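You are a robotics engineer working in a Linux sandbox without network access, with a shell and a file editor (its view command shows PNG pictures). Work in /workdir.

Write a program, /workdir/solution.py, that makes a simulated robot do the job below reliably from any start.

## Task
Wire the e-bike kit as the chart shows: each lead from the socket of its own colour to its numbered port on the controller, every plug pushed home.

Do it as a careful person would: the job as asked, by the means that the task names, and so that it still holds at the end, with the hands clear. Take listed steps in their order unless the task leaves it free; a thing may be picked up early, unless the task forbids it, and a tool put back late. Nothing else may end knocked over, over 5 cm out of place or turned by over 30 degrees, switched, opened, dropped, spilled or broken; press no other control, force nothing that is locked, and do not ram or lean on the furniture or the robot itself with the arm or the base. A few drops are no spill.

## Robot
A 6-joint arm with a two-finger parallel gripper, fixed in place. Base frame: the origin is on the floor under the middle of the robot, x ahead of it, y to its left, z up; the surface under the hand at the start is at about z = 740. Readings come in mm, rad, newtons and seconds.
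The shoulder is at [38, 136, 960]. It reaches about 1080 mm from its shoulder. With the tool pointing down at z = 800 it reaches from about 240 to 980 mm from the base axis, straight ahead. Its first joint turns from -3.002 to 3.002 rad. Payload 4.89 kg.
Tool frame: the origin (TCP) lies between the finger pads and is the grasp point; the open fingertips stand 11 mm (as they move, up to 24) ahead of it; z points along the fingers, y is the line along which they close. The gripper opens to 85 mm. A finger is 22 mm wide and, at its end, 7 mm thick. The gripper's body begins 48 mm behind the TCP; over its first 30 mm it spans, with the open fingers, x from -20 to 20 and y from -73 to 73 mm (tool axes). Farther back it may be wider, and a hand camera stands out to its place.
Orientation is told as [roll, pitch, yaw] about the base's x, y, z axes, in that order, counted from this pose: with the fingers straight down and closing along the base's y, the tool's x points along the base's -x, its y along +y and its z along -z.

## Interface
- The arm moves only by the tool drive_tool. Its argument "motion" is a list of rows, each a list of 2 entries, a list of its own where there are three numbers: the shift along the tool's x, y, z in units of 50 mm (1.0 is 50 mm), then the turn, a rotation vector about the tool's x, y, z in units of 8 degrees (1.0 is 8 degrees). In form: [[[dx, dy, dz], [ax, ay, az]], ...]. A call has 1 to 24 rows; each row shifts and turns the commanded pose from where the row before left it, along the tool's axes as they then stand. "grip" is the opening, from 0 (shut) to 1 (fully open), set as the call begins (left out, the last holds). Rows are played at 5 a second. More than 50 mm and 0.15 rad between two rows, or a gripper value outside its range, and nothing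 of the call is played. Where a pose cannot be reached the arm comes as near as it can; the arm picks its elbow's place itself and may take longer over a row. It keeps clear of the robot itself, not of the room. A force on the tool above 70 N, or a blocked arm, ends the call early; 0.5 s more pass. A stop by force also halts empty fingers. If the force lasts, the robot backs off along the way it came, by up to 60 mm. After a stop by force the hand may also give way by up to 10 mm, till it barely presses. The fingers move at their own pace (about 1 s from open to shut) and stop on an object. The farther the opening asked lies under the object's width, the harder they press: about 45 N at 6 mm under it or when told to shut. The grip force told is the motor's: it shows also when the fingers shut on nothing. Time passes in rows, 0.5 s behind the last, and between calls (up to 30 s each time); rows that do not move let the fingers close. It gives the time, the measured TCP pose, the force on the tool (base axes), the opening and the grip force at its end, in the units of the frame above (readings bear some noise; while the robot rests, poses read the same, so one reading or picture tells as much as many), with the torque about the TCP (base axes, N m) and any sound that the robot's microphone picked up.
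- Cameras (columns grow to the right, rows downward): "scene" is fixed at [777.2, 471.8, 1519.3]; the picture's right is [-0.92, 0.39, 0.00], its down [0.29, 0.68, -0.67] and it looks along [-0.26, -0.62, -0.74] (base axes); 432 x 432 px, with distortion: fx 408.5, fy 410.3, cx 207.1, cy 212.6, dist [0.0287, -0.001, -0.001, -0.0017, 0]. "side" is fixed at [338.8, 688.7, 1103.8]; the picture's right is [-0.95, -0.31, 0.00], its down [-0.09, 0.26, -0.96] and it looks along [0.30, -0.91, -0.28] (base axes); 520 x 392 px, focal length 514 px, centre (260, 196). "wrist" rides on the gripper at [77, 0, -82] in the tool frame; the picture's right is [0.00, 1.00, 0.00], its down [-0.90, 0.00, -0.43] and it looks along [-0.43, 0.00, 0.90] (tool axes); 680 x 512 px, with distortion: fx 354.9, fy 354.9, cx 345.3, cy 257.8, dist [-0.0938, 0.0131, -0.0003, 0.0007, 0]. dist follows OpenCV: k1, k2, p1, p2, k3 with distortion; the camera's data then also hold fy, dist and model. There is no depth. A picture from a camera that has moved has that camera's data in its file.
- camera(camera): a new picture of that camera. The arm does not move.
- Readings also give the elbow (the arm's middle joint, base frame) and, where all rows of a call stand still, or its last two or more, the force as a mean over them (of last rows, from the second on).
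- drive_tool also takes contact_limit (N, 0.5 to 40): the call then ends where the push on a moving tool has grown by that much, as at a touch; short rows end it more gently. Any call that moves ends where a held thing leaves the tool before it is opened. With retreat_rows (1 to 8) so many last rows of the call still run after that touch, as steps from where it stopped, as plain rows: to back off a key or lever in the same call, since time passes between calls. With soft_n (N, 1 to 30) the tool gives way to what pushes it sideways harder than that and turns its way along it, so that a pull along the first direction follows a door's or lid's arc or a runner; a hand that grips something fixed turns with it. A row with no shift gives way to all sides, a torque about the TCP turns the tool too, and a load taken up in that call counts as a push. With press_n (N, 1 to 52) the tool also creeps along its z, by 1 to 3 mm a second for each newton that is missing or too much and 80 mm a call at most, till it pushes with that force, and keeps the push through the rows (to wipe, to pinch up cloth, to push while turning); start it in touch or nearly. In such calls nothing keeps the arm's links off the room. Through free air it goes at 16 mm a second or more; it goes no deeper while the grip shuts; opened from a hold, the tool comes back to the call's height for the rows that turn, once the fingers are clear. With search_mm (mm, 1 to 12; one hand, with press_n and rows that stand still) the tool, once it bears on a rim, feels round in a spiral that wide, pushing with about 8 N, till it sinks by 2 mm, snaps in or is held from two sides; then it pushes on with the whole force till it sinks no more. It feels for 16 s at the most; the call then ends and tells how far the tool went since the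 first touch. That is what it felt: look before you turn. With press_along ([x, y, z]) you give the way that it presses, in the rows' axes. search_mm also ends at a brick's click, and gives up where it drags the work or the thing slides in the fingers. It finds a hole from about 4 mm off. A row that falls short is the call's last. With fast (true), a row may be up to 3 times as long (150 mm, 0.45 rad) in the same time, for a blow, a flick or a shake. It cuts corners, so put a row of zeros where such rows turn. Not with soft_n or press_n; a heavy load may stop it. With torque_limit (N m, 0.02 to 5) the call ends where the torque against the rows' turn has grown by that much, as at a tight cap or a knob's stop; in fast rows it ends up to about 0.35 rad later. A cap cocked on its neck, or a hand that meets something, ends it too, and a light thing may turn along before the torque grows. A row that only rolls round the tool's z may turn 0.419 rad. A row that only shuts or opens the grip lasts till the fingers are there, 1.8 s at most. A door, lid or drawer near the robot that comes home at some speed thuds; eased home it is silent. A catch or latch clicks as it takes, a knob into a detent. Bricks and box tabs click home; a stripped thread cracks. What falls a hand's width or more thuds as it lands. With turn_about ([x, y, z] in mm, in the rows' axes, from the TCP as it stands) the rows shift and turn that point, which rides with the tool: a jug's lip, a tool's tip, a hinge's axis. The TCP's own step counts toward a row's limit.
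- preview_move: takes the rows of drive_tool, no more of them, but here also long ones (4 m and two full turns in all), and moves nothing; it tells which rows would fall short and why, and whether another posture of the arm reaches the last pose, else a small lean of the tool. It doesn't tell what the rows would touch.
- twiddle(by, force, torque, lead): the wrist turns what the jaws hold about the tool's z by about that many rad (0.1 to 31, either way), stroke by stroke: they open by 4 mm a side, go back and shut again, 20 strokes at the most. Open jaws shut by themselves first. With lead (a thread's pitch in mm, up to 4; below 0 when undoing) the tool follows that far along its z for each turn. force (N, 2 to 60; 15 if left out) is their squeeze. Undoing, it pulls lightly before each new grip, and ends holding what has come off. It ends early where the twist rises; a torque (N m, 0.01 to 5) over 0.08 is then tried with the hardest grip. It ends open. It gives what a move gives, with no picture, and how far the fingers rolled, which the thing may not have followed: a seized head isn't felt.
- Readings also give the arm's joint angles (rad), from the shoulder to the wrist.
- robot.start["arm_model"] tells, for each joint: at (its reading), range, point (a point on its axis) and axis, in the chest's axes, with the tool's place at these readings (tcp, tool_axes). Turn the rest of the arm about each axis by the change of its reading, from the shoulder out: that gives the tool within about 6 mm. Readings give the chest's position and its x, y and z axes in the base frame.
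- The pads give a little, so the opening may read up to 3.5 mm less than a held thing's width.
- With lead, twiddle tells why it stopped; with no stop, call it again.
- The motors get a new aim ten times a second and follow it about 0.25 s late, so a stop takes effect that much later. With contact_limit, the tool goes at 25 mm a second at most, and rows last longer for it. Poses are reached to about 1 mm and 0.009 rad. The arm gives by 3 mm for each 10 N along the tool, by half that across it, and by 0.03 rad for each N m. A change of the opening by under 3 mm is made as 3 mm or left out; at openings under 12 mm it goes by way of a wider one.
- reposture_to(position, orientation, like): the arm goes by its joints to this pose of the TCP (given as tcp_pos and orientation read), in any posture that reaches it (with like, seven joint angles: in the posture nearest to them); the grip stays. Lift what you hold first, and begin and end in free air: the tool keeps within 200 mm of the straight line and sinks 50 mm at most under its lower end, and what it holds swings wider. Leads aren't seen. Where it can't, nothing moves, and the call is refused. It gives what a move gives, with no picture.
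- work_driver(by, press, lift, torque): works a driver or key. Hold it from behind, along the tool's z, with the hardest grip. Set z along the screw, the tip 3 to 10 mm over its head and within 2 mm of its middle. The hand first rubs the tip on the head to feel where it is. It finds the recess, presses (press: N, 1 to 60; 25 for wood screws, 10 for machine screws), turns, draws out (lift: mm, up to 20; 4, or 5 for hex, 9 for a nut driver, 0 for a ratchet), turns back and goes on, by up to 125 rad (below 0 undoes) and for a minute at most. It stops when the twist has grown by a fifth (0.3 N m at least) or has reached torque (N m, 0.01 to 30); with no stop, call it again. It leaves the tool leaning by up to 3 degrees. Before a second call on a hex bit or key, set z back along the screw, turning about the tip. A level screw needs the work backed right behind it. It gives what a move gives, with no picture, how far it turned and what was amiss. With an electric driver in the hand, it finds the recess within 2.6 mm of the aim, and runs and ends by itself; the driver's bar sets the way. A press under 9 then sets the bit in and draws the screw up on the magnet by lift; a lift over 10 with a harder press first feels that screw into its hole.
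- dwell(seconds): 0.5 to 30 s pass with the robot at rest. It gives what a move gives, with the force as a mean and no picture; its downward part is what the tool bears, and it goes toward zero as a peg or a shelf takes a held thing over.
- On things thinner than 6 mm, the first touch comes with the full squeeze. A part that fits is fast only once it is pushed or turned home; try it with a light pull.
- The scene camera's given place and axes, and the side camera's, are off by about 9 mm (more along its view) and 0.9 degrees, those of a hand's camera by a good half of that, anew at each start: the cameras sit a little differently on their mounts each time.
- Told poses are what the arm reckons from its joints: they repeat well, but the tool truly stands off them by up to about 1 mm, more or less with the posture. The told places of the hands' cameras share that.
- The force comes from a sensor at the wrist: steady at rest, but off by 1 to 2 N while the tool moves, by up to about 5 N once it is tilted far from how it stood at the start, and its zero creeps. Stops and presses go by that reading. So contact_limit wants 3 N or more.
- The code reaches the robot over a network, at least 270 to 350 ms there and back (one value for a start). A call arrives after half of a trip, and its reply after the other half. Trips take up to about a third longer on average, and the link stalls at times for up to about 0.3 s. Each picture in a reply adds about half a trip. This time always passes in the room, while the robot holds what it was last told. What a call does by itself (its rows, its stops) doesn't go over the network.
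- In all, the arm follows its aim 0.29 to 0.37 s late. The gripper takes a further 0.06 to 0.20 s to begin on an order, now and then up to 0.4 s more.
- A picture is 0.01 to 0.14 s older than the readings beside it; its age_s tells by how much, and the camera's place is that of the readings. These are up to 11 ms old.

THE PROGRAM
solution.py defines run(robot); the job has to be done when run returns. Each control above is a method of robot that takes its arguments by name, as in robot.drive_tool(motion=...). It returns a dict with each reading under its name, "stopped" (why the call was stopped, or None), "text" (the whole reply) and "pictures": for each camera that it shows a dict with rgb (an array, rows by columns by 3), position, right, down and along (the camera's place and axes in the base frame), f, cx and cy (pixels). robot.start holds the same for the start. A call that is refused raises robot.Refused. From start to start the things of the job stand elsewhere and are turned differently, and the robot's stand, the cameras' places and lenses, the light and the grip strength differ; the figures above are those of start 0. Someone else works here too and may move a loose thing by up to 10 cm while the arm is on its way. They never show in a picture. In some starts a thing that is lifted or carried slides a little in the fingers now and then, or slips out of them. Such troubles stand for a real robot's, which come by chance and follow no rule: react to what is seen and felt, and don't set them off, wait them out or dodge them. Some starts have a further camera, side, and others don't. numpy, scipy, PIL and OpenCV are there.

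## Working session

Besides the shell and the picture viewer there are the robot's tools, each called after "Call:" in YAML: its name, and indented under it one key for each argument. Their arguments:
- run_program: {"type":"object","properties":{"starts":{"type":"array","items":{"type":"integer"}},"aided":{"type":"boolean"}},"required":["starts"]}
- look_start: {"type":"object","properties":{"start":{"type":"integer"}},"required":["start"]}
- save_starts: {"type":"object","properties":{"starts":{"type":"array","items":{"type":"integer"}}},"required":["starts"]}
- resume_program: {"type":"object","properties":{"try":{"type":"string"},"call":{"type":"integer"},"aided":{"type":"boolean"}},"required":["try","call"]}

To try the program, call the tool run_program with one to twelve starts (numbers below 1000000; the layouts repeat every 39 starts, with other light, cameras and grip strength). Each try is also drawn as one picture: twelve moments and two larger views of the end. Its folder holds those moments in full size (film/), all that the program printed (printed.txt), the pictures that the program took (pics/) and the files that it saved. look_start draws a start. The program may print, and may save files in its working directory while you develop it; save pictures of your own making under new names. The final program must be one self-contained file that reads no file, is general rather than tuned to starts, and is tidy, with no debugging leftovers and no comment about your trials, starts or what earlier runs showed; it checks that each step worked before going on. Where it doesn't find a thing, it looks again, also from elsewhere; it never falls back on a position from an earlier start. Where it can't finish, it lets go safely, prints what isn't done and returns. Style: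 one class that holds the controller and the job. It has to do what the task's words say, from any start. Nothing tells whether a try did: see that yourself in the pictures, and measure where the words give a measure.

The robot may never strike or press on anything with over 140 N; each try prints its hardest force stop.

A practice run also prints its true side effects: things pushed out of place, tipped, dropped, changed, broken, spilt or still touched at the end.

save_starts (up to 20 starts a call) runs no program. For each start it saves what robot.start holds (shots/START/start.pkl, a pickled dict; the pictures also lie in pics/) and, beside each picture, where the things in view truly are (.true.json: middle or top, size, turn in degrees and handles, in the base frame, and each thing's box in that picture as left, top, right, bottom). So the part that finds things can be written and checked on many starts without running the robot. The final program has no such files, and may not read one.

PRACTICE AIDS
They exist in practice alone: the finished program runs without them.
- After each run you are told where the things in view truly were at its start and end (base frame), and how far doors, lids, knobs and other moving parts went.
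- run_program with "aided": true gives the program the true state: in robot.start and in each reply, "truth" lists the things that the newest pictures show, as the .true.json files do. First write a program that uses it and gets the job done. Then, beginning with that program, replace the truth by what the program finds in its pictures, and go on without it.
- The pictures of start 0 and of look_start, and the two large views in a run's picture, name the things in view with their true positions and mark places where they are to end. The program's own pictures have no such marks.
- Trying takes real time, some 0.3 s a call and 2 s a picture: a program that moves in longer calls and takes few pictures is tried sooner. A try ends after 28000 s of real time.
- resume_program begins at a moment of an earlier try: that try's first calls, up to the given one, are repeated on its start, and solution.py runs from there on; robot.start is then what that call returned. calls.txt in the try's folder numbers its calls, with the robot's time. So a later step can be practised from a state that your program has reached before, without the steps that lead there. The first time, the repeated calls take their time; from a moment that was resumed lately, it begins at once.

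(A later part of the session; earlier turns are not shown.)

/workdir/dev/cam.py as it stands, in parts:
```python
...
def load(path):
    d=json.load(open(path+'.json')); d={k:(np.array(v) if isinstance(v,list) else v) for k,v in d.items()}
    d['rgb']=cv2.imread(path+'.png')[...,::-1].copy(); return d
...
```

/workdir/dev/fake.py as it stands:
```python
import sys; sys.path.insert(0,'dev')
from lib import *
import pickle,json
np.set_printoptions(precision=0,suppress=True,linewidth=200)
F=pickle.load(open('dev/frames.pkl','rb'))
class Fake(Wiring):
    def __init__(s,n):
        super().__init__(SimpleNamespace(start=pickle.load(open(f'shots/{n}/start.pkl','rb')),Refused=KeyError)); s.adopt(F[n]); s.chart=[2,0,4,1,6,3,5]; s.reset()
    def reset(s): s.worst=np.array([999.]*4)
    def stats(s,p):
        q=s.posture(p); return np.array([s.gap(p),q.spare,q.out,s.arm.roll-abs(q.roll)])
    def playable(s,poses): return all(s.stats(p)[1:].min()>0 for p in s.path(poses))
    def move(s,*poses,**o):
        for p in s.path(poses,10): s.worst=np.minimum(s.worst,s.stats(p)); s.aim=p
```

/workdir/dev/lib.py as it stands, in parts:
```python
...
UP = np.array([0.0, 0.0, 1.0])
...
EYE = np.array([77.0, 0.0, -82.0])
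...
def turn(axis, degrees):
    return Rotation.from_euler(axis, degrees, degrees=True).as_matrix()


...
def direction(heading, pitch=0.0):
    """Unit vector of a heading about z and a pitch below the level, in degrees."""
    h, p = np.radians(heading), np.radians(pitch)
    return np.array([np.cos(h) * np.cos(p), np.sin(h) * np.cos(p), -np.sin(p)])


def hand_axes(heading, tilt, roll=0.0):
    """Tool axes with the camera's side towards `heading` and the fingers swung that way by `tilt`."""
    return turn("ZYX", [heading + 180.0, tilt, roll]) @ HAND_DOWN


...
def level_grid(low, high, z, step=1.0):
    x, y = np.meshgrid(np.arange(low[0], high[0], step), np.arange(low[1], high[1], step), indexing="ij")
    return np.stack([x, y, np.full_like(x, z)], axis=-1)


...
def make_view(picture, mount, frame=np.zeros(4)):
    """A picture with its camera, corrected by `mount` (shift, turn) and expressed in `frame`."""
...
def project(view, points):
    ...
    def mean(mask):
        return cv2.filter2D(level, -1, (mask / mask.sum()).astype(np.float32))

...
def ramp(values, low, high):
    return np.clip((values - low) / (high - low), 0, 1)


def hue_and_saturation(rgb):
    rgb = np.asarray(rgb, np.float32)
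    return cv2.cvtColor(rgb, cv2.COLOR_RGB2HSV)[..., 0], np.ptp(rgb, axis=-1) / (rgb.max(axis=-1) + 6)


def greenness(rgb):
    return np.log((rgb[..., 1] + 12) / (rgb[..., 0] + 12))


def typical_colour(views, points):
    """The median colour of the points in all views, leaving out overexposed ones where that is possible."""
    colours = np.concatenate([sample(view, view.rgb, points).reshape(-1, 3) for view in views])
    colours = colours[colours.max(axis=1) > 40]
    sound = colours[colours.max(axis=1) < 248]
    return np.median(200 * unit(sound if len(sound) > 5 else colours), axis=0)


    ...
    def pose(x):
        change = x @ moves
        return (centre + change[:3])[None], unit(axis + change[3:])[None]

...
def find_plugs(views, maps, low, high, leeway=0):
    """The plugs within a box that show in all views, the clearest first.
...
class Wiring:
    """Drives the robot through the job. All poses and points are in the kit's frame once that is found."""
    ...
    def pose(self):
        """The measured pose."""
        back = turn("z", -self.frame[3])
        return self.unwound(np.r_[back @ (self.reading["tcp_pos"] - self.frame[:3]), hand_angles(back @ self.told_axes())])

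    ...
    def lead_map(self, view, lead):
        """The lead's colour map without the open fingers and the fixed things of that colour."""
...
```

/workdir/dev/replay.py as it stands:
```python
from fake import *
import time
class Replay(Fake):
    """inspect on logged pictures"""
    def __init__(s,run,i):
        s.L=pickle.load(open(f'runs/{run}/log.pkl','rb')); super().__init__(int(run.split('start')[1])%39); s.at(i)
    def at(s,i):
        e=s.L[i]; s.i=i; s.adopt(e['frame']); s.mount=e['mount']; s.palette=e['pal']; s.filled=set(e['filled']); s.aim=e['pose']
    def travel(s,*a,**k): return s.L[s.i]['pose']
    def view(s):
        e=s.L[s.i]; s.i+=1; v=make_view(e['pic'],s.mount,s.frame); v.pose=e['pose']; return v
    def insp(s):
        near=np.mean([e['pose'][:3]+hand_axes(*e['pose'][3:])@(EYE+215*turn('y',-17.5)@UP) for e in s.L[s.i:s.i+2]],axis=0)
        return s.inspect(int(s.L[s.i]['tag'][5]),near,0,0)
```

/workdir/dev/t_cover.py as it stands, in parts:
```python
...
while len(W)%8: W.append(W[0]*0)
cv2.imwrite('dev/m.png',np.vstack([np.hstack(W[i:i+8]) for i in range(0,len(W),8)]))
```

```bash
cd /workdir; cat > dev/odd.py <<'E'
# prints only the unusual steps of runs
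import sys,re,glob
for f in [g for a in sys.argv[1:] for g in sorted(glob.glob('runs/'+a+'/printed.txt'))]:
    print('==',f[5:-12]); blocks=[[]]
    for l in open(f):
        l=re.sub(r' +',' ',l.replace('array','')).replace('[ ','[').strip()
        if not l: continue
        blocks[-1].append(l)
        if re.search(r'push .*\] True',l) or ' lay ' in l or ' recover ' in l or ' check ' in l: blocks.append([])
    for b in blocks:
        t=' '.join(b)
        if re.search('Setback|HELD|NONE|CAUGHT|THUD|push 26|FEEL . False|Trace|END|check',t) or t.count('FEEL')>1:
            for l in b:
                if not re.search('over|FEEL|NONE',l): l=re.sub(r'\[\(\[.*','',l)
                print(re.sub(r'(\d\d)\.\d?',r'\1',l)[:170])
        elif 'FEEL' in t: print('f',end='')
E
python3 dev/odd.py 014_start{5,23,22}
```

```text
== 014_start5
[40 p7] [637 -229 740 -0.3] [2. 1.7 -6.8] [2 0 4 1 6 3 5]
[62 p11] red [-78 -258 5.5] h117 p-0 s1.00 c1 [-112 -277 5.5] h116 p-0 s0.99 c-1 20 [6] 
[71 p13] orange [31 -250 5.5] h77 p-0 s0.98 c1 [-6. -241 5.5] h76 p-0 s0.97 c-1 19 [0]
[85 p13] HELD [-6.9 -243 74 75 0.1 -0.2] [26 0. 18] 89 11 c -1
[85 p13] lay [-20 -360]
Setback: no way leads round the board.
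[85 p14] recover [-6.8 -244 74 75 0.1 -0.2] 11
ff[239 p22] green [78 258 5.5] h-64 p-0 s0.98 c-1 [42 240 5.5] h-64 p-0 s0.94 c1 19 
[255 p22] held [36 255 72 295 55 0.5] [8.8 0. 42] 35 11 c 1
[274 p23] over 0 170 [([-2, 97, 76], 1), ([-159, 10, 12], 70)]
[280 p23] push 7 True depth 2.4 [-0.6 0. ] [-0.1, -0.5, -1.0] False 
[299 p23] FEEL 5 True [2.9 -0.9 -6.1] [([2, 96, 65], 9), ([-153, 16, 12], 72)]
[302 p23] push 20 True depth 9.6 [2.3 -0.5] [-1.6, -0.2, -4.4] False 
[305 p23] push 26 True depth 9.8 [1.8 -0.6] [-1.6, 0.3, 0.2] False 
[311 p23] push 7 True depth 4.3 [0.3 -0.2] [-0.7, 0.2, 0.7] False 
[321 p23] FEEL 5 True [4.6 -0.4 -7.3] [([3, 96, 67], 11), ([-151, 21, 12], 71)]
[324 p23] push 20 True depth 9.6 [1.7 -0.8] [1.0, -0.5, 1.5] False 
[327 p23] push 26 True depth 9.4 [2.2 -1.1] [0.6, 0.3, 0.6] False 
[333 p23] push 7 True depth 4.7 [0.3 0.8] [-0.5, -0.3, 0.6] False 
[346 p23] FEEL 9 True [1.5 -0.6 -9.5] [([0, 96, 65], 4), ([-151, 22, 13], 71)]
[349 p23] push 20 True depth 13 [0.8 -0.1] [0.4, -0.5, 1.2] True 
f[420 p28] purple [200 -275 5.5] h110 p-0 s0.98 c1 [163 -289 5.5] h110 p-0 s0.98 c-1 19 
[434 p28] HELD [164 -291 74 110 -0.1 -0.1] [26 0. 18 ] 90 11 c -1
[434 p28] lay [-120 -60]
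ff[705 p42] white [246 325 5.5] h-109 p-0 s0.86 c-1 [8. 15] [204 341 5.5] h-112 p-0 s0.81 c1 [8. 16] 21 
[725 p42] HELD [244 329 74 251 -0.2 -0.1] [26 0. 18] 90 11 c -1
[725 p42] lay [-120 -60]
[754 p44] white NONE [([-192, -145, 6], 90), ([-123, -196, 6], 89)]
[777 p48] white [-192 -144 5.5] h-122 p-0 s0.77 c1 23 
[785 p50] white [-192 -144 5.5] h-122 p-0 s0.88 c1 [-124 -196 5.5] h-108 p-0 s0.77 c-1 [8. 20] 22 
[800 p50] HELD [-190 -142 74 238 0. 0.1] [26 0. 18] 90 11 c 1
[800 p50] lay [-120 -60]
[827 p52] white [-109 -82 5.5] h126 p-0 s0.76 c1 16 [5] 
[841 p54] yellow [-155 -287 5.5] h-99 p-0 s0.75 c1 [21 8.] [-141 -287 5.5] h-93 p-0 s0.72 c-1 [8. 20] 14 [4, 6]
[860 p54] HELD [-147 -275 73 260 0. 0.1] [36 0. 18] 89 22 c 1
[860 p54] lay [-20 -360]
f[1013 p62] yellow [-18 -294 5.5] h88 p-0 s0.72 c1 [19 8.] [-31 -297 5.5] h89 p-0 s0.69 c-1 [8. 19] 6
[1026 p62] stop [-23 -306 32 87 -0.2 0. ] aim [-23 -306 73 87 -0.2 0. ] 22 [-0.5, 0.4, -0.3]
Setback: stopped in row 1: the held thing left the tool; the commanded pose is now the measured one.
[1026 p63] recover [-23 -306 32 87 -0.2 0. ] 22
[1053 p65] yellow [-119 -63 5.5] h85 p-0 s0.97 c1 [27 8.] [-140 -67 5.5] h77 p-0 s0.85 c-1 [8. 27] 18 [6]
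[1071 p65] HELD [-126 -54 73 85 0. -0.3] [15 0. 19] 90 22 c 1
[1071 p65] lay [-120 -60]
[1093 p67] yellow [-139 -70 5.5] h78 p-0 s0.96 c-1 [8. 26] [-119 -66 5.5] h90 p-0 s0.96 c1 [27 8.] 19 [6]
[1112 p67] HELD [-128 -58 73 90 -0.3 0. ] [15 0. 19] 90 22 c 1
[1112 p67] lay [-120 -60]
[1134 p69] yellow [-136 -67 5.5] h86 p-0 s0.96 c-1 [8. 24] [-119 -64 5.5] h94 p-0 s0.95 c1 [25 8.] 19 [6]
[1153 p69] HELD [-127 -56 73 94 0. -0.2] [15 0. 19] 89 22 c 1
[1153 p69] lay [-120 -60]
[1174 p71] yellow [-117 -64 5.5] h94 p-0 s0.97 c1 [24 8.] [-134 -66 5.5] h87 p-0 s0.95 c-1 [8. 24] 20 [6]
[1193 p71] HELD [-125 -56 73 94 0. 0. ] [14 0. 19] 90 22 c 1
[1193 p71] lay [-120 -60]
[1215 p73] yellow [-134 -65 5.5] h88 p-0 s0.96 c-1 [8. 24] [-117 -64 5.5] h95 p-0 s0.95 c1 [24 8.] 20 [6]
[1235 p73] HELD [-125 -56 73 94 -0.2 -0. ] [15 0. 19] 89 22 c 1
[1235 p73] lay [-120 -60]
[1257 p75] yellow [-134 -63 5.5] h87 p-0 s0.98 c-1 [8. 24] [-117 -63 5.5] h96 p-0 s0.97 c1 [24 8.] 19 [6]
[1276 p75] HELD [-125 -54 73 95 0. 0. ] [14 0. 19] 90 22 c 1
[1276 p75] lay [-120 -60]
[1304 p77] orange [-237 -84 5.5] h-123 p-0 s0.99 c1 [-119 -130 5.5] h-81 p-0 s0.94 c-1 [12 8.] 21
[1314 p79] orange [-237 -84 5.5] h-124 p-0 s0.99 c1 [-120 -131 5.5] h-82 p-0 s0.95 c-1 [12 8.] 20
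[1329 p79] HELD [-235 -82 74 236 -0.3 0.1] [27 0. 18 ] 90 11 c 1
[1329 p79] lay [-120 -60]
fTraceback (most recent call last):
File "solution.py", line 1026, in wire
if lead in self.unfinished() and not self.attempt(self.advance, lead):
~~~~~~~~~~~~^^^^^^^^^^^^^^^^^^^^
File "solution.py", line 1015, in attempt
action(*arguments, **options)
~~~~~~^^^^^^^^^^^^^^^^^^^^^^^
File "solution.py", line 1080, in advance
if s.reading['time']>LIMIT: raise KeyError('time')
^^^^^^^^^^^^^^^^^^^^^^
KeyError: 'time'
[1413 p82] END 11
== 014_start23
fff[293 p23] purple [169 -242 5.5] h120 p-0 s0.98 c1 [135 -262 5.5] h121 p-0 s0.98 c-1 20 
[309 p23] HELD [164 -241 74 120 -0.1 -0.4] [27 0. 18 ] 90 11 c 1
[309 p23] lay [-120 -60]
ff[557 p37] white [314 279 5.5] h-65 p-0 s0.98 c-1 [278 262 5.5] h-65 p-0 s0.95 c1 19 [5] 
[566 p39] yellow [181 305 5.5] h-85 p-0 s0.85 c-1 [8. 30] [159 303 5.5] h-76 p-0 s0.82 c1 19
Setback: the fingers met something beside the plug.
[576 p40] recover [157 306 29 283 0.2 0.4] 19
[589 p42] white [314 279 5.5] h-65 p-0 s0.94 c-1 [278 262 5.5] h-65 p-0 s0.93 c1 18 
[604 p42] HELD [273 270 75 309 41 0. ] [12 0. 37] 48 11 c 1
[604 p42] lay [-120 -60]
[632 p44] white [-122 10 12] h118 p27 s0.80 c1 13 
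[646 p44] HELD [-121 7.8 80 118 0. 0. ] [24 0. 27] 63 12 c 1
[646 p44] lay [-120 -60]
[668 p46] white [-119 6.2 10] h106 p15 s0.93 c1 [-215 -54 5.5] h145 p-0 s0.81 c-1 20 
[684 p46] held [-201 -64 73 144 55 -0.2] [9.3 0. 43] 34 11 c -1
[700 p47] over 6 190 [([-139, -19, 15], 54), ([0, -96, 76], 2)]
[705 p47] push 7 True depth 1.2 [0. 0.4] [1.3, -1.0, 0.3] False 
[723 p47] FEEL 5 True [0.2 2.3 -5.6] [([-111, -27, 18], 45), ([0, -95, 65], 4)]
[726 p47] push 20 True depth 10 [1.8 -0.3] [-0.9, -2.6, -5.1] False 
[729 p47] push 26 True depth 10 [2.4 -0.7] [-1.3, -2.9, -0.3] False 
[735 p47] push 7 True depth 5.9 [-0.4 0.8] [0.8, -1.6, 0.5] False 
[746 p47] FEEL 5 True [0.4 2.2 -10] [([-101, -30, 18], 42), ([0, -94, 66], 5)]
[748 p47] push 20 True depth 14 [0.4 -1. ] [1.6, -1.4, 0.2] False 
[751 p47] push 26 True depth 14 [0.6 -1.2] [1.6, -1.3, 0.2] False 
[758 p47] push 7 True depth 9.0 [-0.2 0.8] [1.2, -0.5, 0.6] False 
[777 p47] FEEL 9 True [-3.5 -0.9 -12] [([-100, -24, 17], 47), ([-4, -96, 65], 8)]
[779 p47] push 20 True depth 14 [-2.8 -0.2] [1.4, -2.1, 1.3] False 
[782 p47] push 26 True depth 14 [-2.7 -0.1] [-1.1, 0.5, 3.6] False 
Setback: the plug did not go in.
[782 p48] recover [-20 -99 72 191 -35 -0.2] 11
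[808 p50] white [-117 -105 10] h-126 p19 s0.87 c-1 18 
[816 p52] white NONE [([-191, -71, 9], 76), ([-118, -106, 11], 68)]
[830 p52] held [-111 -97 78 234 36 0. ] [12 0. 39] 35 11 c -1
[843 p53] over 6 190 [([-153, -31, 12], 65), ([0, -96, 77], 4)]
[848 p53] push 7 True depth 2.7 [-0.7 0.5] [1.1, -0.7, 0.3] False 
[851 p53] push 20 True depth 9.4 [-0.4 0.5] [0.5, -0.1, 0.9] True 
f[922 p58] yellow [154 303 5.5] h-80 p-0 s0.80 c1 [26 8.] [170 308 5.5] h-90 p-0 s0.76 c-1 [8. 26] 20
[936 p58] stop [163 296 48 279 0.2 0.1] aim [163 296 73 279 0.1 0.2] 22 [-0.3, -0.5, 0.3]
Setback: stopped in row 3: the held thing left the tool; the commanded pose is now the measured one.
[936 p59] recover [163 296 48 279 0.2 0.1] 22
[966 p61] yellow [-119 6.1 5.5] h94 p-0 s0.79 c1 [21 8.] [-133 5.3 5.5] h87 p-0 s0.78 c-1 [8. 21] 19
[984 p61] HELD [-125 14 74 93 0.1 -0.4] [15 0. 18] 90 22 c 1
[984 p61] lay [-120 -60]
[1006 p63] yellow [-118 5.9 5.5] h94 p-0 s0.81 c1 [21 8.] [-132 6.7 5.5] h87 p-0 s0.79 c-1 [8. 22] 19
[1020 p63] stop [-125 14 48 93 -0.1 -0.1] aim [-125 14 73 93 -0.1 -0.1] 22 [-0.5, -0.6, -0.7]
Setback: stopped in row 3: the held thing left the tool; the commanded pose is now the measured one.
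[1020 p64] recover [-125 14 48 93 -0.1 -0.1] 22
[1044 p66] yellow [-119 4.8 5.5] h93 p-0 s0.82 c1 [21 8.] [-133 6.9 5.5] h86 p-0 s0.79 c-1 [8. 22] 19
[1057 p66] stop [-127 15 51 86 0.1 0. ] aim [-127 15 73 86 0.1 0. ] 22 [-0.7, -0.8, -0.6]
Setback: stopped in row 3: the held thing left the tool; the commanded pose is now the measured one.
[1057 p67] recover [-127 15 51 86 0.1 0. ] 22
[1086 p69] yellow [-133 -125 5.5] h-88 p-0 s0.81 c1 [22 8.] [-117 -125 5.5] h-92 p-0 s0.80 c-1 [8. 22] 19
[1104 p69] HELD [-126 -122 73 272 0.1 0.1] [26 0. 18] 89 22 c 1
[1104 p69] lay [-120 -60]
[1131 p71] yellow [-125 6.8 24] h90 p10 s0.79 c1 19
Setback: the fingers missed the plug.
[1143 p72] recover [-126 -6.6 40 89 44 -0.3] 0.0
[1155 p74] yellow [-119 5.7 5.5] h93 p-0 s0.80 c1 [21 8.] [-133 6.4 5.5] h86 p-0 s0.77 c-1 [8. 21] 18
[1169 p74] stop [-125 16 51 93 -14 -0.1] aim [-125 16 75 93 -14 -0.1] 22 [0.0, -0.6, 0.3]
Setback: stopped in row 3: the held thing left the tool; the commanded pose is now the measured one.
[1169 p75] recover [-125 16 51 93 -14 -0.1] 22
f[1305 p84] check 12
[1314 p86] yellow [-118 5.3 5.5] h93 p-0 s0.83 c1 [21 8.] [-133 7.3 5.5] h85 p-0 s0.80 c-1 [8. 22] 19
[1333 p86] HELD [-125 11 75 93 13 0.2] [11 0. 24] 76 22 c 1
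[1333 p86] lay [-120 -60]
[1355 p88] yellow [-119 4.7 5.5] h93 p-0 s0.81 c1 [21 8.] [-133 7.2 5.5] h86 p-0 s0.79 c-1 [8. 22] 19
[1369 p88] stop [-125 10 51 93 14 -0.1] aim [-125 11 75 93 14 -0.2] 22 [-1.1, 0.2, -0.7]
Setback: stopped in row 3: the held thing left the tool; the commanded pose is now the measured one.
[1369 p89] recover [-125 10 51 93 14 -0.1] 22
[1392 p91] yellow [-119 5.4 5.5] h93 p-0 s0.82 c1 [21 8.] [-133 8.7 5.5] h86 p-0 s0.80 c-1 [8. 21] 19
[1412 p91] stop [-125 14 49 273 0. 0. ] aim [-125 14 73 273 0. 0. ] 22 [-0.7, -0.6, -0.6]
Setback: stopped in row 3: the held thing left the tool; the commanded pose is now the measured one.
[1412 p92] recover [-125 14 49 273 0. 0. ] 22
Traceback (most recent call last):
File "solution.py", line 1026, in wire
if lead in self.unfinished() and not self.attempt(self.advance, lead):
~~~~~~~~~~~~^^^^^^^^^^^^^^^^^^^^
File "solution.py", line 1015, in attempt
action(*arguments, **options)
~~~~~~^^^^^^^^^^^^^^^^^^^^^^^
File "solution.py", line 1080, in advance
if s.reading['time']>LIMIT: raise KeyError('time')
^^^^^^^^^^^^^^^^^^^^^^
KeyError: 'time'
[1430 p92] END 12
== 014_start22
ff[564 p38] white NONE [([-114, -27, 11], 66), ([0, -96, 60], 0)]
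[573 p40] white NONE [([-114, -27, 11], 66), ([0, -96, 60], 0)]
[582 p42] white NONE [([-114, -27, 11], 66), ([0, -96, 60], 0)]
[596 p44] white NONE [([-114, -27, 11], 66), ([0, -96, 60], 0)]
[605 p46] white NONE [([-114, -27, 11], 66), ([0, -96, 60], 0)]
[615 p48] white NONE [([-114, -27, 11], 66), ([0, -96, 60], 0)]
[629 p50] white NONE [([-114, -27, 11], 66), ([0, -96, 60], 0)]
Setback: the lead is not in sight.
[679 p59] recover [86 -0.4 331 179 10 0.2] 85
[693 p61] white NONE [([-114, -27, 11], 66), ([0, -96, 60], 0)]
[702 p63] white NONE [([-114, -27, 11], 66), ([0, -96, 60], 0)]
[716 p65] white NONE [([-114, -27, 11], 66), ([0, -96, 60], 0)]
[725 p67] white NONE [([-114, -27, 11], 66), ([0, -96, 60], 0)]
[736 p69] white NONE [([-114, -27, 11], 66), ([0, -96, 60], 0)]
[750 p71] white NONE [([-114, -27, 11], 66), ([0, -96, 60], 0)]
Setback: the lead is not in sight.
[800 p80] recover [85 0.1 331 179 10 0.1] 85
[814 p82] white NONE [([-114, -27, 11], 66), ([0, -96, 60], 0)]
[823 p84] white NONE [([-114, -27, 11], 66), ([0, -96, 60], 0)]
[837 p86] white NONE [([-114, -27, 11], 66), ([0, -96, 60], 0)]
[846 p88] white NONE [([-114, -27, 11], 66), ([0, -96, 60], 0)]
[856 p90] white NONE [([-114, -27, 11], 66), ([0, -96, 60], 0)]
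[869 p92] white NONE [([-114, -27, 11], 66), ([0, -96, 60], 0)]
Setback: the lead is not in sight.
[919 p101] recover [83 -0.7 331 179 10 0. ] 85
[933 p103] white NONE [([-114, -27, 11], 66), ([0, -96, 60], 0)]
[942 p105] white NONE [([-114, -27, 11], 66), ([0, -96, 60], 0)]
[955 p107] white NONE [([-114, -27, 11], 66), ([0, -96, 60], 0)]
[964 p109] white NONE [([-114, -27, 11], 66), ([0, -96, 60], 0)]
[974 p111] white NONE [([-114, -27, 11], 66), ([0, -96, 60], 0)]
[988 p113] white NONE [([-114, -27, 11], 66), ([0, -96, 60], 0)]
Setback: no way leads there.
[1018 p119] recover [-127 -339 335 179 10 -0.1] 85
[1032 p121] white NONE [([-114, -27, 11], 66), ([0, -96, 60], 0)]
[1042 p123] white NONE [([-114, -27, 11], 66), ([0, -96, 60], 0)]
[1055 p125] white NONE [([-114, -27, 11], 66), ([0, -96, 60], 0)]
[1064 p127] white NONE [([-114, -27, 11], 66), ([0, -96, 60], 0)]
[1074 p129] white NONE [([-114, -27, 11], 66), ([0, -96, 60], 0)]
[1088 p131] white NONE [([-114, -27, 11], 66), ([0, -96, 60], 0)]
Setback: no way leads there.
[1119 p137] recover [-128 -338 336 179 10 -0.1] 85
[1132 p139] white NONE [([-114, -27, 11], 66), ([0, -96, 60], 0)]
[1142 p141] white NONE [([-114, -27, 11], 66), ([0, -96, 60], 0)]
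[1155 p143] white NONE [([-114, -27, 11], 66), ([0, -96, 60], 0)]
[1164 p145] white NONE [([-114, -27, 11], 66), ([0, -96, 60], 0)]
[1174 p147] white NONE [([-114, -27, 11], 66), ([0, -96, 60], 0)]
[1188 p149] white NONE [([-114, -27, 11], 66), ([0, -96, 60], 0)]
Setback: the lead is not in sight.
[1237 p158] recover [82 0.1 333 179 10 -0.1] 85
f[1363 p166] orange [74 -295 5.5] h96 p-0 s0.99 c1 [35 -299 5.5] h96 p-0 s0.98 c-1 16
[1377 p166] held [33 -309 75 84 40 0.3] [13 0. 37] 50 11 c -1
[1397 p167] over 5 190
[1402 p167] push 7 True depth 2.4 [-0.1 -0.1] [-1.0, 1.3, -1.0] False
[1421 p167] FEEL 5 True [-3.4 0.7 -7.5]
[1424 p167] push 20 True depth 10 [-0.3 -1.1] [-2.3, 2.3, 0.4] False
[1427 p167] push 26 True depth 10 [0.1 -1.5] [-2.1, 0.8, 0.0] False
[1432 p167] push 7 True depth 3.5 [-0.8 -0.4] [-0.4, 1.0, -2.1] False
[1451 p167] FEEL 5 True [-3. 0.7 -10]
[1453 p167] push 20 True depth 10 [-1.9 -0.4] [0.3, 0.2, -1.2] False
[1456 p167] push 26 True depth 10 [-1.9 -0.5] [1.1, -0.6, -0.4] False
[1462 p167] push 7 True depth 7.0 [-1.1 0.2] [-1.1, -0.3, -1.3] False
[1468 p167] FEEL 9 True [-1. 0.5 -10]
[1471 p167] push 20 True depth 10 [-0. -0.1] [0.5, -0.6, -0.5] False
[1473 p167] push 26 True depth 10 [0.2 -0.2] [1.2, 0.3, -0.1] False
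Setback: the plug did not go in.
[1473 p168] recover [-20 -67 69 190 -50 -0.1] 11
Traceback (most recent call last):
File "solution.py", line 1026, in wire
if lead in self.unfinished() and not self.attempt(self.advance, lead):
~~~~~~~~~~~~^^^^^^^^^^^^^^^^^^^^
File "solution.py", line 1015, in attempt
action(*arguments, **options)
~~~~~~^^^^^^^^^^^^^^^^^^^^^^^
File "solution.py", line 1080, in advance
if s.reading['time']>LIMIT: raise KeyError('time')
^^^^^^^^^^^^^^^^^^^^^^
KeyError: 'time'
[1493 p168] END 11
```

```bash
cd /workdir && python3 dev/odd.py 014_start{30,26} | grep -vE "^File|^\^|^~|^if |^action" | cut -c1-130; cat > dev/t_w.py <<'E'
from replay import *
R=[]
for a in sys.argv[1:]:
    run,i=a.split(':'); w=Replay(run,int(i)); v=w.view(); m=w.lead_map(v,4); print(a,w.palette.white.round(2).tolist(),round(float(w.palette.table),3))
    R.append(np.vstack([v.rgb[40:420,100:580,::-1],np.repeat((m[40:420,100:580,None]*255).astype(np.uint8),3,2)]))
cv2.imwrite('dev/m.png',cv2.resize(np.hstack(R),None,fx=.75,fy=.75,interpolation=cv2.INTER_AREA))
E
python3 dev/t_w.py 014_start22:36 014_start22:37 014_start5:42 014_start23:50
```

```text
== 014_start30
[39 p7] [737 -29 740 -0.6] [1. 0.5 -9.2] [2 0 4 1 6 3 5]
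[59 p11] red [-70 -250 5.5] h123 p-0 s0.98 c1 [-103 -272 5.5] h123 p-0 s0.97 c-1 17 [6] 
[68 p13] orange [64 -242 5.5] h79 p-0 s0.98 c1 [25 -235 5.5] h79 p-0 s0.97 c-1 20 [0]
[82 p13] HELD [24 -238 74 78 0. 0. ] [27 0. 18] 90 11 c -1
[82 p13] lay [-20 -360]
fff[351 p27] purple [208 -280 6.3] h114 p-17 s0.97 c1 [171 -295 5.5] h112 p-0 s0.95 c-1 [16 8.] 19 
[358 p29] purple [208 -280 5.5] h112 p-0 s0.97 c1 [171 -294 5.5] h112 p-0 s0.96 c-1 [15 8.] 19 
[375 p29] HELD [208 -281 76 111 -14 -0. ] [29 0. 13] 104 11 c 1
[375 p29] lay [-120 -60]
fff[635 p43] white [312 254 5.5] h-87 p-0 s0.97 c-1 [272 252 5.5] h-87 p-0 s0.95 c1 19 
[642 p43] stop [188 244 79 316 45 1.2] aim [262 396 40 68 42 0. ] 19 [-2.2, -0.4, -1.2]
Setback: stopped in row 4: the held thing left the tool; the commanded pose is now the measured one.
[642 p44] recover [188 244 79 316 45 1.2] 19
[654 p46] white [312 255 5.5] h-87 p-0 s0.94 c-1 [272 253 5.5] h-87 p-0 s0.94 c1 17 
[678 p46] HELD [262 402 75 50 42 0. ] [-91 0. -56] -132 3.0 c -1
[678 p46] lay [-120 -60]
[711 p48] white NONE [([-248, 13, 6], 90), ([-248, -17, 6], 90)]
[727 p51] white [-248 -15 5.5] h-114 p-0 s0.89 c-1 [8. 16] [-248 14 5.5] h-109 p-0 s0.83 c1 [15 8.] 13 
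[741 p51] HELD [-251 -24 74 245 0.1 0.1] [14 0. 18] 89 12 c -1
[741 p51] lay [-120 -60]
[763 p53] white [-120 -125 5.5] h-88 p-0 s0.80 c1 [-119 -68 11] h-77 p-16 s0.70 c-1 11 
[779 p53] held [-122 -54 74 282 55 0. ] [15 0. 33] 50 11 c -1
[792 p54] over 6 190 [([7, -95, 77], 13), ([-49, -96, 35], 38)]
[797 p54] push 7 True depth 0.1 [0. -0.6] [-0.8, 0.2, -0.9] False 
[816 p54] FEEL 5 True [2.9 1.4 -6.3] [([10, -93, 64], 41), ([-54, -106, 26], 37)]
[819 p54] push 20 True depth 9.4 [-0.5 -0.3] [-2.9, 0.6, 1.1] False 
[822 p54] push 26 True depth 9.5 [-0.2 -0.8] [-2.4, 1.3, 1.1] False 
[828 p54] push 7 True depth 8.9 [0. 0.2] [-1.1, 0.2, -1.2] False 
[847 p54] FEEL 5 True [2.2 5.7 -9.6] [([10, -89, 62], 51), ([-57, -100, 25], 40)]
[849 p54] push 20 True depth 9.6 [1.2 0. ] [-1.3, 0.8, 1.7] False 
[852 p54] push 26 True depth 9.6 [0.7 -0.3] [-0.7, 0.9, 1.0] False 
[859 p54] push 7 True depth 9.4 [-0.5 -0.4] [-0.9, 0.0, -1.8] False 
[878 p54] FEEL 9 True [0.4 6.1 -9.5] [([8, -89, 62], 52), ([-56, -101, 24], 38)]
[880 p54] push 20 True depth 9.5 [0.8 -0.2] [-2.4, 2.0, 1.4] False 
[883 p54] push 26 True depth 9.5 [0.9 -0.1] [-2.2, -1.5, 1.4] False 
Setback: the plug did not go in.
[883 p55] recover [-14 -92 70 190 -50 -0.2] 11
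[908 p57] white NONE [([-133, -123, 6], 90), ([-150, -169, 8], 81)]
[929 p61] white [-151 -168 5.5] h-113 p-0 s0.70 c1 14 
[944 p61] HELD [-149 -165 74 247 0.3 0.2] [27 0. 18 ] 90 11 c 1
[944 p61] lay [-120 -60]
[970 p63] white [-121 4.2 5.5] h87 p-0 s0.75 c-1 [-119 -55 5.5] h105 p-0 s0.71 c-1 14 
[985 p63] held [-122 -11 72 86 55 -0.1] [8.5 0. 42] 34 12 c -1
[1003 p64] over 6 190 [([-54, -65, 19], 41), ([-2, -96, 79], 7)]
[1008 p64] push 7 True depth 3.1 [0.1 -0.9] [1.4, -1.3, -1.0] False 
[1011 p64] push 20 True depth 5.0 [0.2 -0.7] [0.8, 0.0, -0.6] False 
[1014 p64] push 26 True depth 5.7 [0.5 -0.6] [-1.0, -1.7, 0.3] False 
[1019 p64] push 7 True depth 3.2 [0.1 -0.4] [-0.6, -2.7, -0.9] False 
[1038 p64] FEEL 5 True [-1.6 -3.6 -5.2] [([-53, -66, 19], 41), ([-3, -99, 66], 12)]
[1040 p64] push 20 True depth 6.0 [-1.3 0.8] [-4.7, 0.5, 3.5] False 
[1043 p64] push 26 True depth 6.1 [-0.5 1.1] [-4.2, 0.3, 1.5] False 
[1048 p64] push 7 True depth 2.6 [0.2 0.9] [-1.0, 0.3, -0.9] False 
[1056 p64] FEEL 9 True [-1.1 -0.6 -4.5] [([-53, -66, 19], 41), ([-3, -98, 67], 10)]
[1058 p64] push 20 True depth 6.3 [-0.2 -0.2] [0.2, -0.4, -1.5] False 
[1061 p64] push 26 True depth 6.3 [0.4 -0.4] [0.8, -0.1, -0.9] False 
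Setback: the plug did not go in.
[1061 p65] recover [-17 -100 79 190 -35 -0.4] 11
[1087 p67] white [-120 -120 5.5] h-90 p-0 s0.76 c1 13 
[1101 p67] HELD [-120 -117 74 270 0. 0.2] [27 0. 18] 90 11 c 1
[1101 p67] lay [-120 -60]
ff[1320 p78] orange [-135 4.5 12] h-166 p27 s0.97 c1 0
Setback: the fingers met something beside the plug.
[1330 p79] recover [-127 6.1 37 194 27 0. ] 18
[1341 p81] orange [-132 4.2 11] h-167 p26 s0.98 c1 0
Setback: the fingers met something beside the plug.
[1350 p82] recover [-128 5.5 37 192 20 -0. ] 19
[1410 p88] check 12
Traceback (most recent call last):
KeyError: 'time'
[1410 p88] END 12
== 014_start26
[38 p7] [687 -79 740 -0.4] [5. -5. -2.] [2 0 4 1 6 3 5]
[63 p11] red [-43 -285 5.5] h64 p-0 s0.99 c1 [-79 -268 5.5] h64 p-0 s0.99 c-1 21 
[77 p11] held [-49 -297 74 64 47 0. ] [11 0. 39] 42 11 c 1
[94 p12] over 2 170 [([-116, -51, 12], 64), ([0, 33, 76], 1)]
[99 p12] push 7 True depth 2.1 [0.1 -0.4] [0.9, -3.0, -1.1] False 
[118 p12] FEEL 5 True [-3.8 -1.1 -6.7] [([-114, -50, 12], 65), ([-3, 31, 66], 7)]
[121 p12] push 20 True depth 12 [0.7 -0.3] [0.3, -1.0, 1.4] False 
[124 p12] push 26 True depth 12 [0.5 0. ] [0.2, -2.0, 1.7] False 
[131 p12] push 7 True depth 9.0 [-0.7 -0.4] [0.4, -2.7, 0.8] False 
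[148 p12] FEEL 5 True [0.5 -0.8 -12] [([-113, -49, 12], 63), ([1, 32, 66], 4)]
[151 p12] push 20 True depth 12 [0.2 0. ] [2.1, 0.7, 0.5] False 
[154 p12] push 26 True depth 11 [0.7 0.3] [1.4, 0.7, 0.0] False 
[161 p12] push 7 True depth 10 [0.1 -0.5] [1.0, -2.2, 0.5] False 
[179 p12] FEEL 9 True [-0.8 -0.8 -12] [([-113, -49, 12], 63), ([0, 31, 66], 2)]
[182 p12] push 20 True depth 12 [-0. 0.3] [1.1, -1.8, 1.0] False 
[184 p12] push 26 True depth 12 [0.3 0.2] [1.4, -2.4, 0.8] False 
Setback: the plug did not go in.
[184 p13] recover [-18 34 70 169 -44 0.2] 11
ffff[672 p41] white [315 277 5.5] h-65 p-0 s0.94 c-1 [279 259 5.5] h-64 p-0 s0.89 c1 19 
[687 p41] held [306 290 72 307 55 0. ] [8.6 0. 42] 34 11 c -1
[705 p42] over 6 190 [([-131, -54, 11], 68), ([0, -96, 76], 0)]
[711 p42] push 7 True depth 2.0 [0.1 0.1] [0.0, -2.0, 2.0] False 
[730 p42] FEEL 5 True [-4.2 -1. -6.4] [([-107, -53, 12], 65), ([-3, -96, 65], 10)]
[733 p42] push 20 True depth 13 [-0.9 0.1] [-0.9, -5.2, 4.2] False 
[736 p42] push 26 True depth 13 [-0.6 0.2] [2.7, -4.2, 1.5] False 
[743 p42] push 7 True depth 8.9 [-0.3 1.2] [-0.1, -2.2, 1.3] False 
[754 p42] FEEL 5 True [-1.3 -0.9 -14] [([-104, -53, 12], 65), ([1, -96, 66], 1)]
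[756 p42] push 20 True depth 14 [0.3 0.5] [-2.8, -2.5, 4.2] False 
[759 p42] push 26 True depth 14 [0.7 0.5] [0.5, -1.6, 3.7] False 
[767 p42] push 7 True depth 13 [0.3 -0.3] [-0.5, -1.9, -0.3] False 
[786 p42] FEEL 9 True [-4.5 -1.6 -14] [([-99, -52, 12], 65), ([-4, -97, 67], 12)]
[788 p42] push 20 True depth 13 [-2.3 -0.2] [-5.4, -3.7, 3.3] False 
[791 p42] push 26 True depth 14 [-1.9 0. ] [-3.7, -1.7, 3.2] False 
Setback: the plug did not go in.
[791 p43] recover [-20 -100 71 189 -34 0.1] 11
f[1138 p64] check 14
All seven leads are wired.
[1138 p64] END 14
014_start22:36 [1.0, 0.8799999952316284, 0.7799999713897705] 0.12
014_start22:37 [1.0, 0.8799999952316284, 0.7799999713897705] 0.12
014_start5:42 [1.0, 0.9800000190734863, 0.9300000071525574] 0.142
014_start23:50 [1.0, 0.8999999761581421, 0.7599999904632568] 0.154
```

View /workdir/dev/m.png

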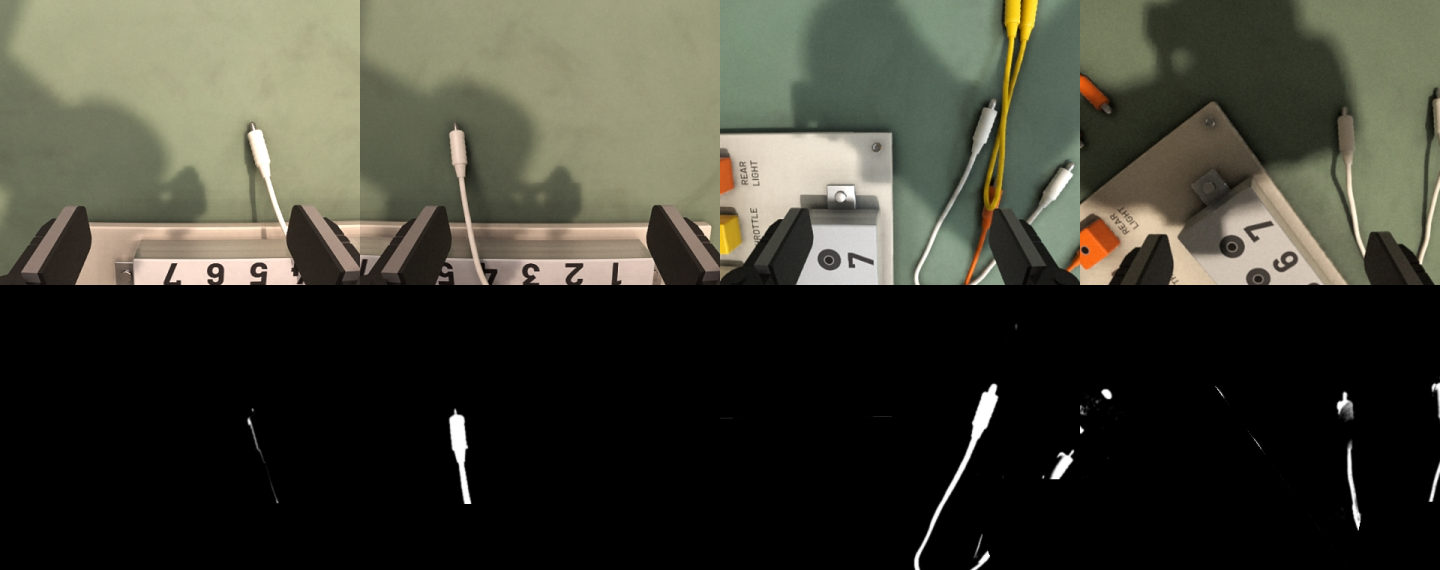

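```bash
cd /workdir && grep -h -B1 -A1 FEEL runs/014*/printed.txt | sed 's/\[(\[.*//; s/  */ /g' | python3 -c "
import sys,re
L=[l.strip() for l in sys.stdin]
o=[]
for i,l in enumerate(L):
    if 'FEEL 5' in l:
        d=float(re.search('depth (\S+)',L[i-1])[1])
        if d<2.6: o.append((d,int(l[1:].split()[0])-int(L[i-1][1:].split()[0]),l.split('True')[-1].strip(),L[i+1].split()[-1][0]))
print(*sorted(o))
" | tr -d "',"
cat > dev/w_data.py <<'E'
from fake import *
import glob
D=[]
for f in sorted(glob.glob('runs/01[2-9]*/log.pkl')):
    L=pickle.load(open(f,'rb')); i=0; n=0
    while i<len(L):
        if L[i]['tag'][:4]=='insp':
            if L[i]['tag']=='insp 4' and n<9:
                T=[(t['centre']-L[i]['frame'][:3])@turn('z',L[i]['frame'][3]) for t in L[i+1]['truth'] or [] if t['name']=='white plug']
                tl=[90-t['tilt'] for t in L[i+1]['truth'] or [] if t['name']=='white plug']
                D.append((f[5:-8],i,L[i:i+2],T,tl)); n+=1
            i+=2
        else: i+=1
pickle.dump(D,open('dev/white.pkl','wb')); print(len(D))
E
python3 dev/w_data.py
cat > dev/t_w2.py <<'E'
from fake import *
D=pickle.load(open('dev/white.pkl','rb')); R=[]
for run,i,E,T,tl in D[::3]:
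    e=E[0]; v=make_view(e['pic'],e['mount'],e['frame']); p=e['pal']
    if not T: continue
    u,w=project(v,T[0]).astype(int)
    if not(50<u<630 and 50<w<460): continue
    rgb=cv2.GaussianBlur((v.rgb/p.white).astype(np.float32),(0,0),.6)
    g=(p.table-greenness(rgb))/p.table; lg=np.log(rgb+12); g2=lg[...,1]-(lg[...,0]+lg[...,2])/2
    c=lambda a:a[w-50:w+50,u-50:u+50]
    gr=lambda a:np.repeat(np.clip(c(a),0,255).astype(np.uint8)[...,None],3,2)
    R.append(np.vstack([c(v.rgb)[...,::-1],gr(64+128*g),gr(192-128*g2/.13)]))
R=R[:16]
while len(R)%8: R.append(R[0]*0)
cv2.imwrite('dev/m.png',cv2.resize(np.vstack([np.hstack(R[i:i+8]) for i in range(0,len(R),8)]),None,fx=1.6,fy=1.6))
E
python3 dev/t_w2.py
```

```text
(-1.1 13 [-1.2 1.1 -6.1] T) (-0.9 10 [ 0.4 2. -5.1] T) (-0.4 9 [-2. -2. -4.5] T) (-0.4 10 [ 0.1 0.7 -5.4] T) (0.1 8 [ 2.9 -0.2 -4.8] T) (0.1 19 [ 2.9 1.4 -6.3] F) (0.1 19 [-2.6 -0.5 -6.1] T) (0.1 19 [-3.2 -0.2 -4.9] T) (0.3 8 [-0.7 1.3 -3.9] T) (0.5 19 [-2.6 0.5 -4.3] T) (0.6 10 [-1.2 -0.4 -5.6] T) (0.6 10 [-2.3 -0.8 -5.8] T) (0.6 18 [-1.2 -0. -3.8] T) (1.0 10 [-1.4 0.5 -5.2] T) (1.1 18 [-1.6 0.8 -6.3] T) (1.2 11 [-1.8 1.3 -4.6] T) (1.2 18 [ 0.2 2.3 -5.6] F) (1.2 19 [-1.5 1.3 -5.2] T) (1.5 18 [-3.9 1. -5.4] T) (1.7 19 [-1.6 -0.2 -4.9] T) (1.8 8 [-1.3 1.3 -5.1] T) (1.9 8 [-0.2 -0.8 -4.1] T) (2.0 19 [ 1.1 -1.2 -6.8] T) (2.0 19 [-4.2 -1. -6.4] F) (2.0 20 [-2.2 0.9 -6. ] T) (2.1 18 [-3.5 -0.6 -7.3] T) (2.1 19 [-3.8 -1.1 -6.7] F) (2.2 19 [-1.6 -1.5 -7.7] T) (2.2 19 [-3.6 1.7 -5.4] T) (2.3 8 [-1. -0.2 -4.4] T) (2.3 9 [-1.9 -1.2 -4.7] T) (2.3 17 [-0.1 -0.7 -5.7] T) (2.3 17 [-0.4 -0.9 -6.3] T) (2.3 19 [ 0.1 0.6 -5.9] T) (2.3 19 [-3.4 -0.4 -6.1] T) (2.4 14 [-1.7 0.4 -6. ] T) (2.4 19 [ 2.9 -0.9 -6.1] F) (2.4 19 [-3.4 0.7 -7.5] F) (2.5 17 [ 0.1 2. -6.3] T) (2.5 18 [-1.8 0.2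 -7.2] T) (2.5 19 [ 0.4 1.4 -6.1] T)
60<string>:7: SyntaxWarning: invalid escape sequence '\S'
```

View /workdir/dev/m.png

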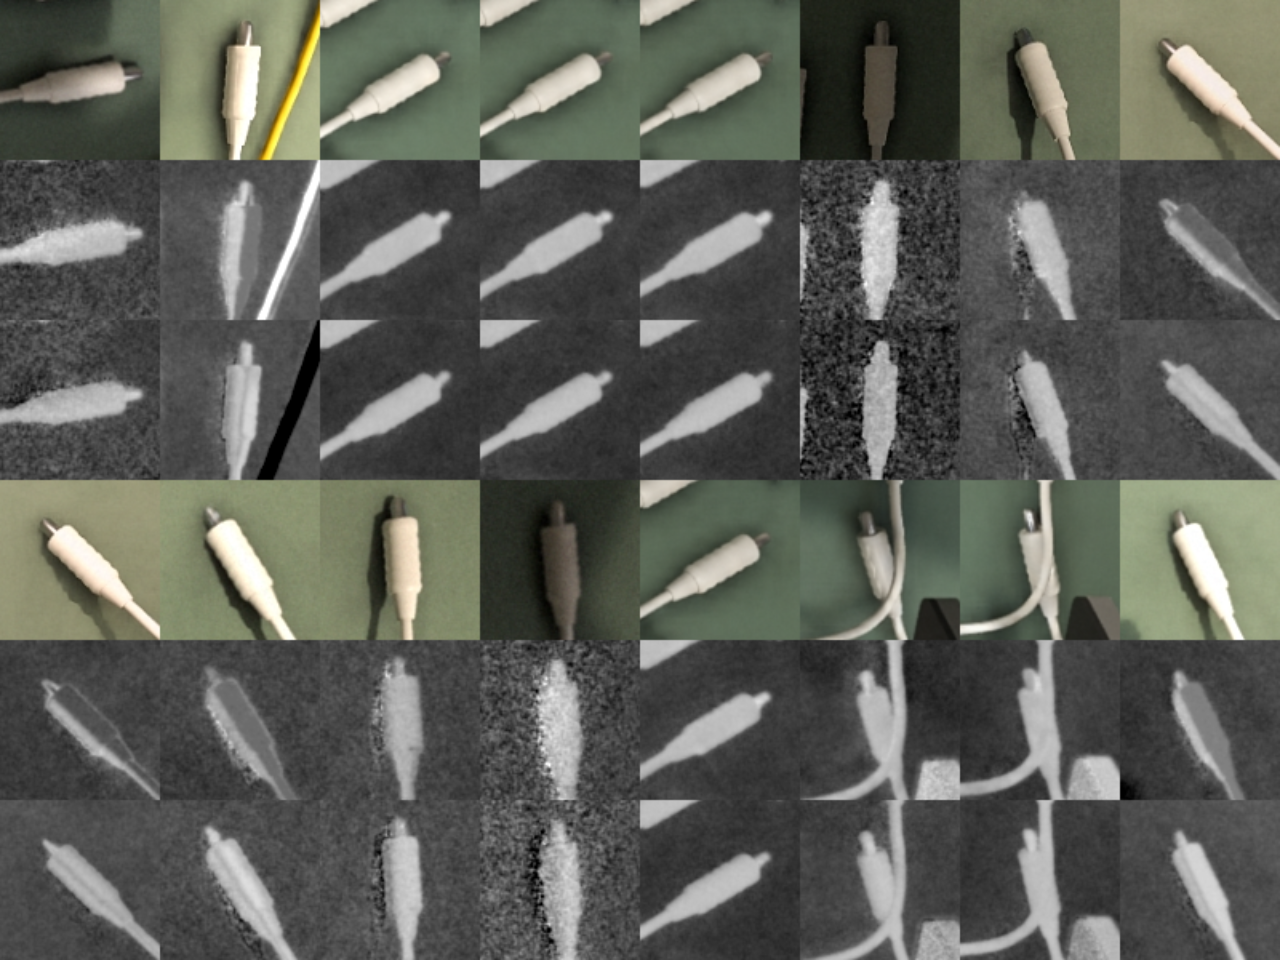

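```bash
cd /workdir && cat > dev/t_w3.py <<'E'
from fake import *
import lib
from multiprocessing import Pool
cv2.setNumThreads(1)
D=[d for d in pickle.load(open('dev/white.pkl','rb')) if d[3] and not (d[0]=='012_start30' and d[1]>60)]
def g2(rgb):
    l=np.log(rgb+12); return l[...,1]-(l[...,0]+l[...,2])/2
TB={}
for run in {d[0] for d in D}:
    L=pickle.load(open(f'runs/{run}/log.pkl','rb')); e=L[-1]
    TB[run]=g2(typical_colour([make_view(q['pic'],e['mount'],e['frame']) for q in L[1:6]],level_grid((-200,-110),(-70,110),0,5))/e['pal'].white)
del L
print({k[-2:]:round(float(v),3) for k,v in TB.items()})
old=lib.colour_map
K=cv2.getStructuringElement(cv2.MORPH_ELLIPSE,(55,55))
def variant(k,tb):
    if k==0: return old
    def f(view,pal,lead):
        rgb=cv2.GaussianBlur((view.rgb/pal.white).astype(np.float32),(0,0),.6); sat=hue_and_saturation(rgb)[1]
        rel=cv2.morphologyEx(np.log(rgb[...,2]+12),cv2.MORPH_TOPHAT,K); c=np.clip(1-g2(rgb)/tb,0,1)
        m={1:ramp(c,.35,.7),2:ramp(c,.3,.6)*ramp(rel,.15,.45),3:ramp(c+np.minimum(rel,.6),.65,1.15),4:ramp(c,.3,.6)*(.5+.5*ramp(rel,.15,.45))}[k]
        return cv2.GaussianBlur((m*ramp(sat,.4,.3)).astype(np.float32),(0,0),.7)
    return f
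def job(a):
    k,j=a; run,i,E,T,tl=D[j]; lib.colour_map=variant(k,TB[run]); V=[]
    for q in E: v=make_view(q['pic'],q['mount'],q['frame']); v.pose=q['pose']; V.append(v)
    s=SimpleNamespace(palette=E[0]['pal']); M=[Wiring.lead_map(s,v,4) for v in V]
    near=np.mean([v.pose[:3]+hand_axes(*v.pose[3:])@(EYE+215*turn('y',-17.5)@UP) for v in V],axis=0)
    P=find_plugs(V,M,near-140,near+[140,140,100],0); out=[]
    for t,pt in zip(T,tl):
        if t[2]>40 or np.linalg.norm(t-near)>90: continue
        p=min(P,key=lambda p:np.linalg.norm(p.centre-t),default=None)
        out.append([j,p.score,(p.centre-t)@p.axis,(p.centre-t)@direction(p.heading+90),(p.centre-t)[2],p.pitch-pt] if p and np.linalg.norm(p.centre-t)<8 else [j,0]+[np.nan]*4)
    return out,sum(p.score>.68 and min(np.linalg.norm(p.centre-t) for t in T)>8 for p in P)
np.set_printoptions(precision=2)
with Pool(2) as pool:
  for k in map(int,sys.argv[1:]):
    R=pool.map(job,[(k,j) for j in range(len(D))]); A=np.array([r for o,_ in R for r in o])
    print(k,len(A),'found',(A[:,1]>.68).sum(),'false',sum(f for _,f in R),'score',np.percentile(A[:,1],[20,50]),'mean',np.nanmean(A[:,2:],0),'sd',np.nanstd(A[:,2:],0),[(D[int(a[0])][0][-2:],D[int(a[0])][1]) for a in A if a[1]<=.68])
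E
time python3 dev/t_w3.py 0 1 2 3 4
```

```text
{'26': 0.122, 't7': 0.134, '38': 0.105, 't5': 0.113, '13': 0.12, '30': 0.124, 't9': 0.116, '22': 0.109, '36': 0.111, '16': 0.119, '23': 0.123}
0 80 found 65 false 0 score [0.71 0.88] mean [-0.66 -0.22  0.9   0.42] sd [0.64 0.61 1.46 5.8 ] [('t7', 45), ('t7', 49), ('22', 33), ('22', 36), ('22', 38), ('22', 59), ('23', 48), ('23', 50), ('30', 55), ('30', 59), ('t5', 42), ('t5', 42), ('t5', 46), ('t5', 50), ('t9', 37)]
1 80 found 70 false 2 score [0.77 0.87] mean [-0.54 -0.23  0.71  0.81] sd [0.64 0.64 1.39 6.12] [('30', 49), ('30', 49), ('30', 51), ('30', 59), ('t5', 42), ('t5', 46), ('t5', 48), ('t5', 50), ('t9', 37), ('t9', 37)]
2 80 found 69 false 0 score [0.78 0.89] mean [-0.64 -0.28  0.94  0.42] sd [0.64 0.6  1.4  5.44] [('t7', 45), ('t7', 49), ('23', 48), ('23', 50), ('30', 55), ('30', 59), ('t5', 42), ('t5', 42), ('t5', 46), ('t5', 50), ('t9', 37)]
3 80 found 70 false 0 score [0.82 0.89] mean [-0.54 -0.26  0.83 -0.21] sd [0.57 0.6  1.23 2.48] [('23', 48), ('30', 49), ('30', 51), ('30', 55), ('30', 59), ('t5', 42), ('t5', 46), ('t5', 48), ('t5', 50), ('t9', 37)]
4 80 found 69 false 0 score [0.79 0.87] mean [-0.51 -0.23  0.75 -0.1 ] sd [0.58 0.55 1.14 1.56] [('23', 48), ('30', 49), ('30', 49), ('30', 51), ('30', 55), ('30', 59), ('t5', 42), ('t5', 46), ('t5', 48), ('t5', 50), ('t9', 37)]
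real	2m27.878s
user	4m45.317s
sys	0m1.138s
```

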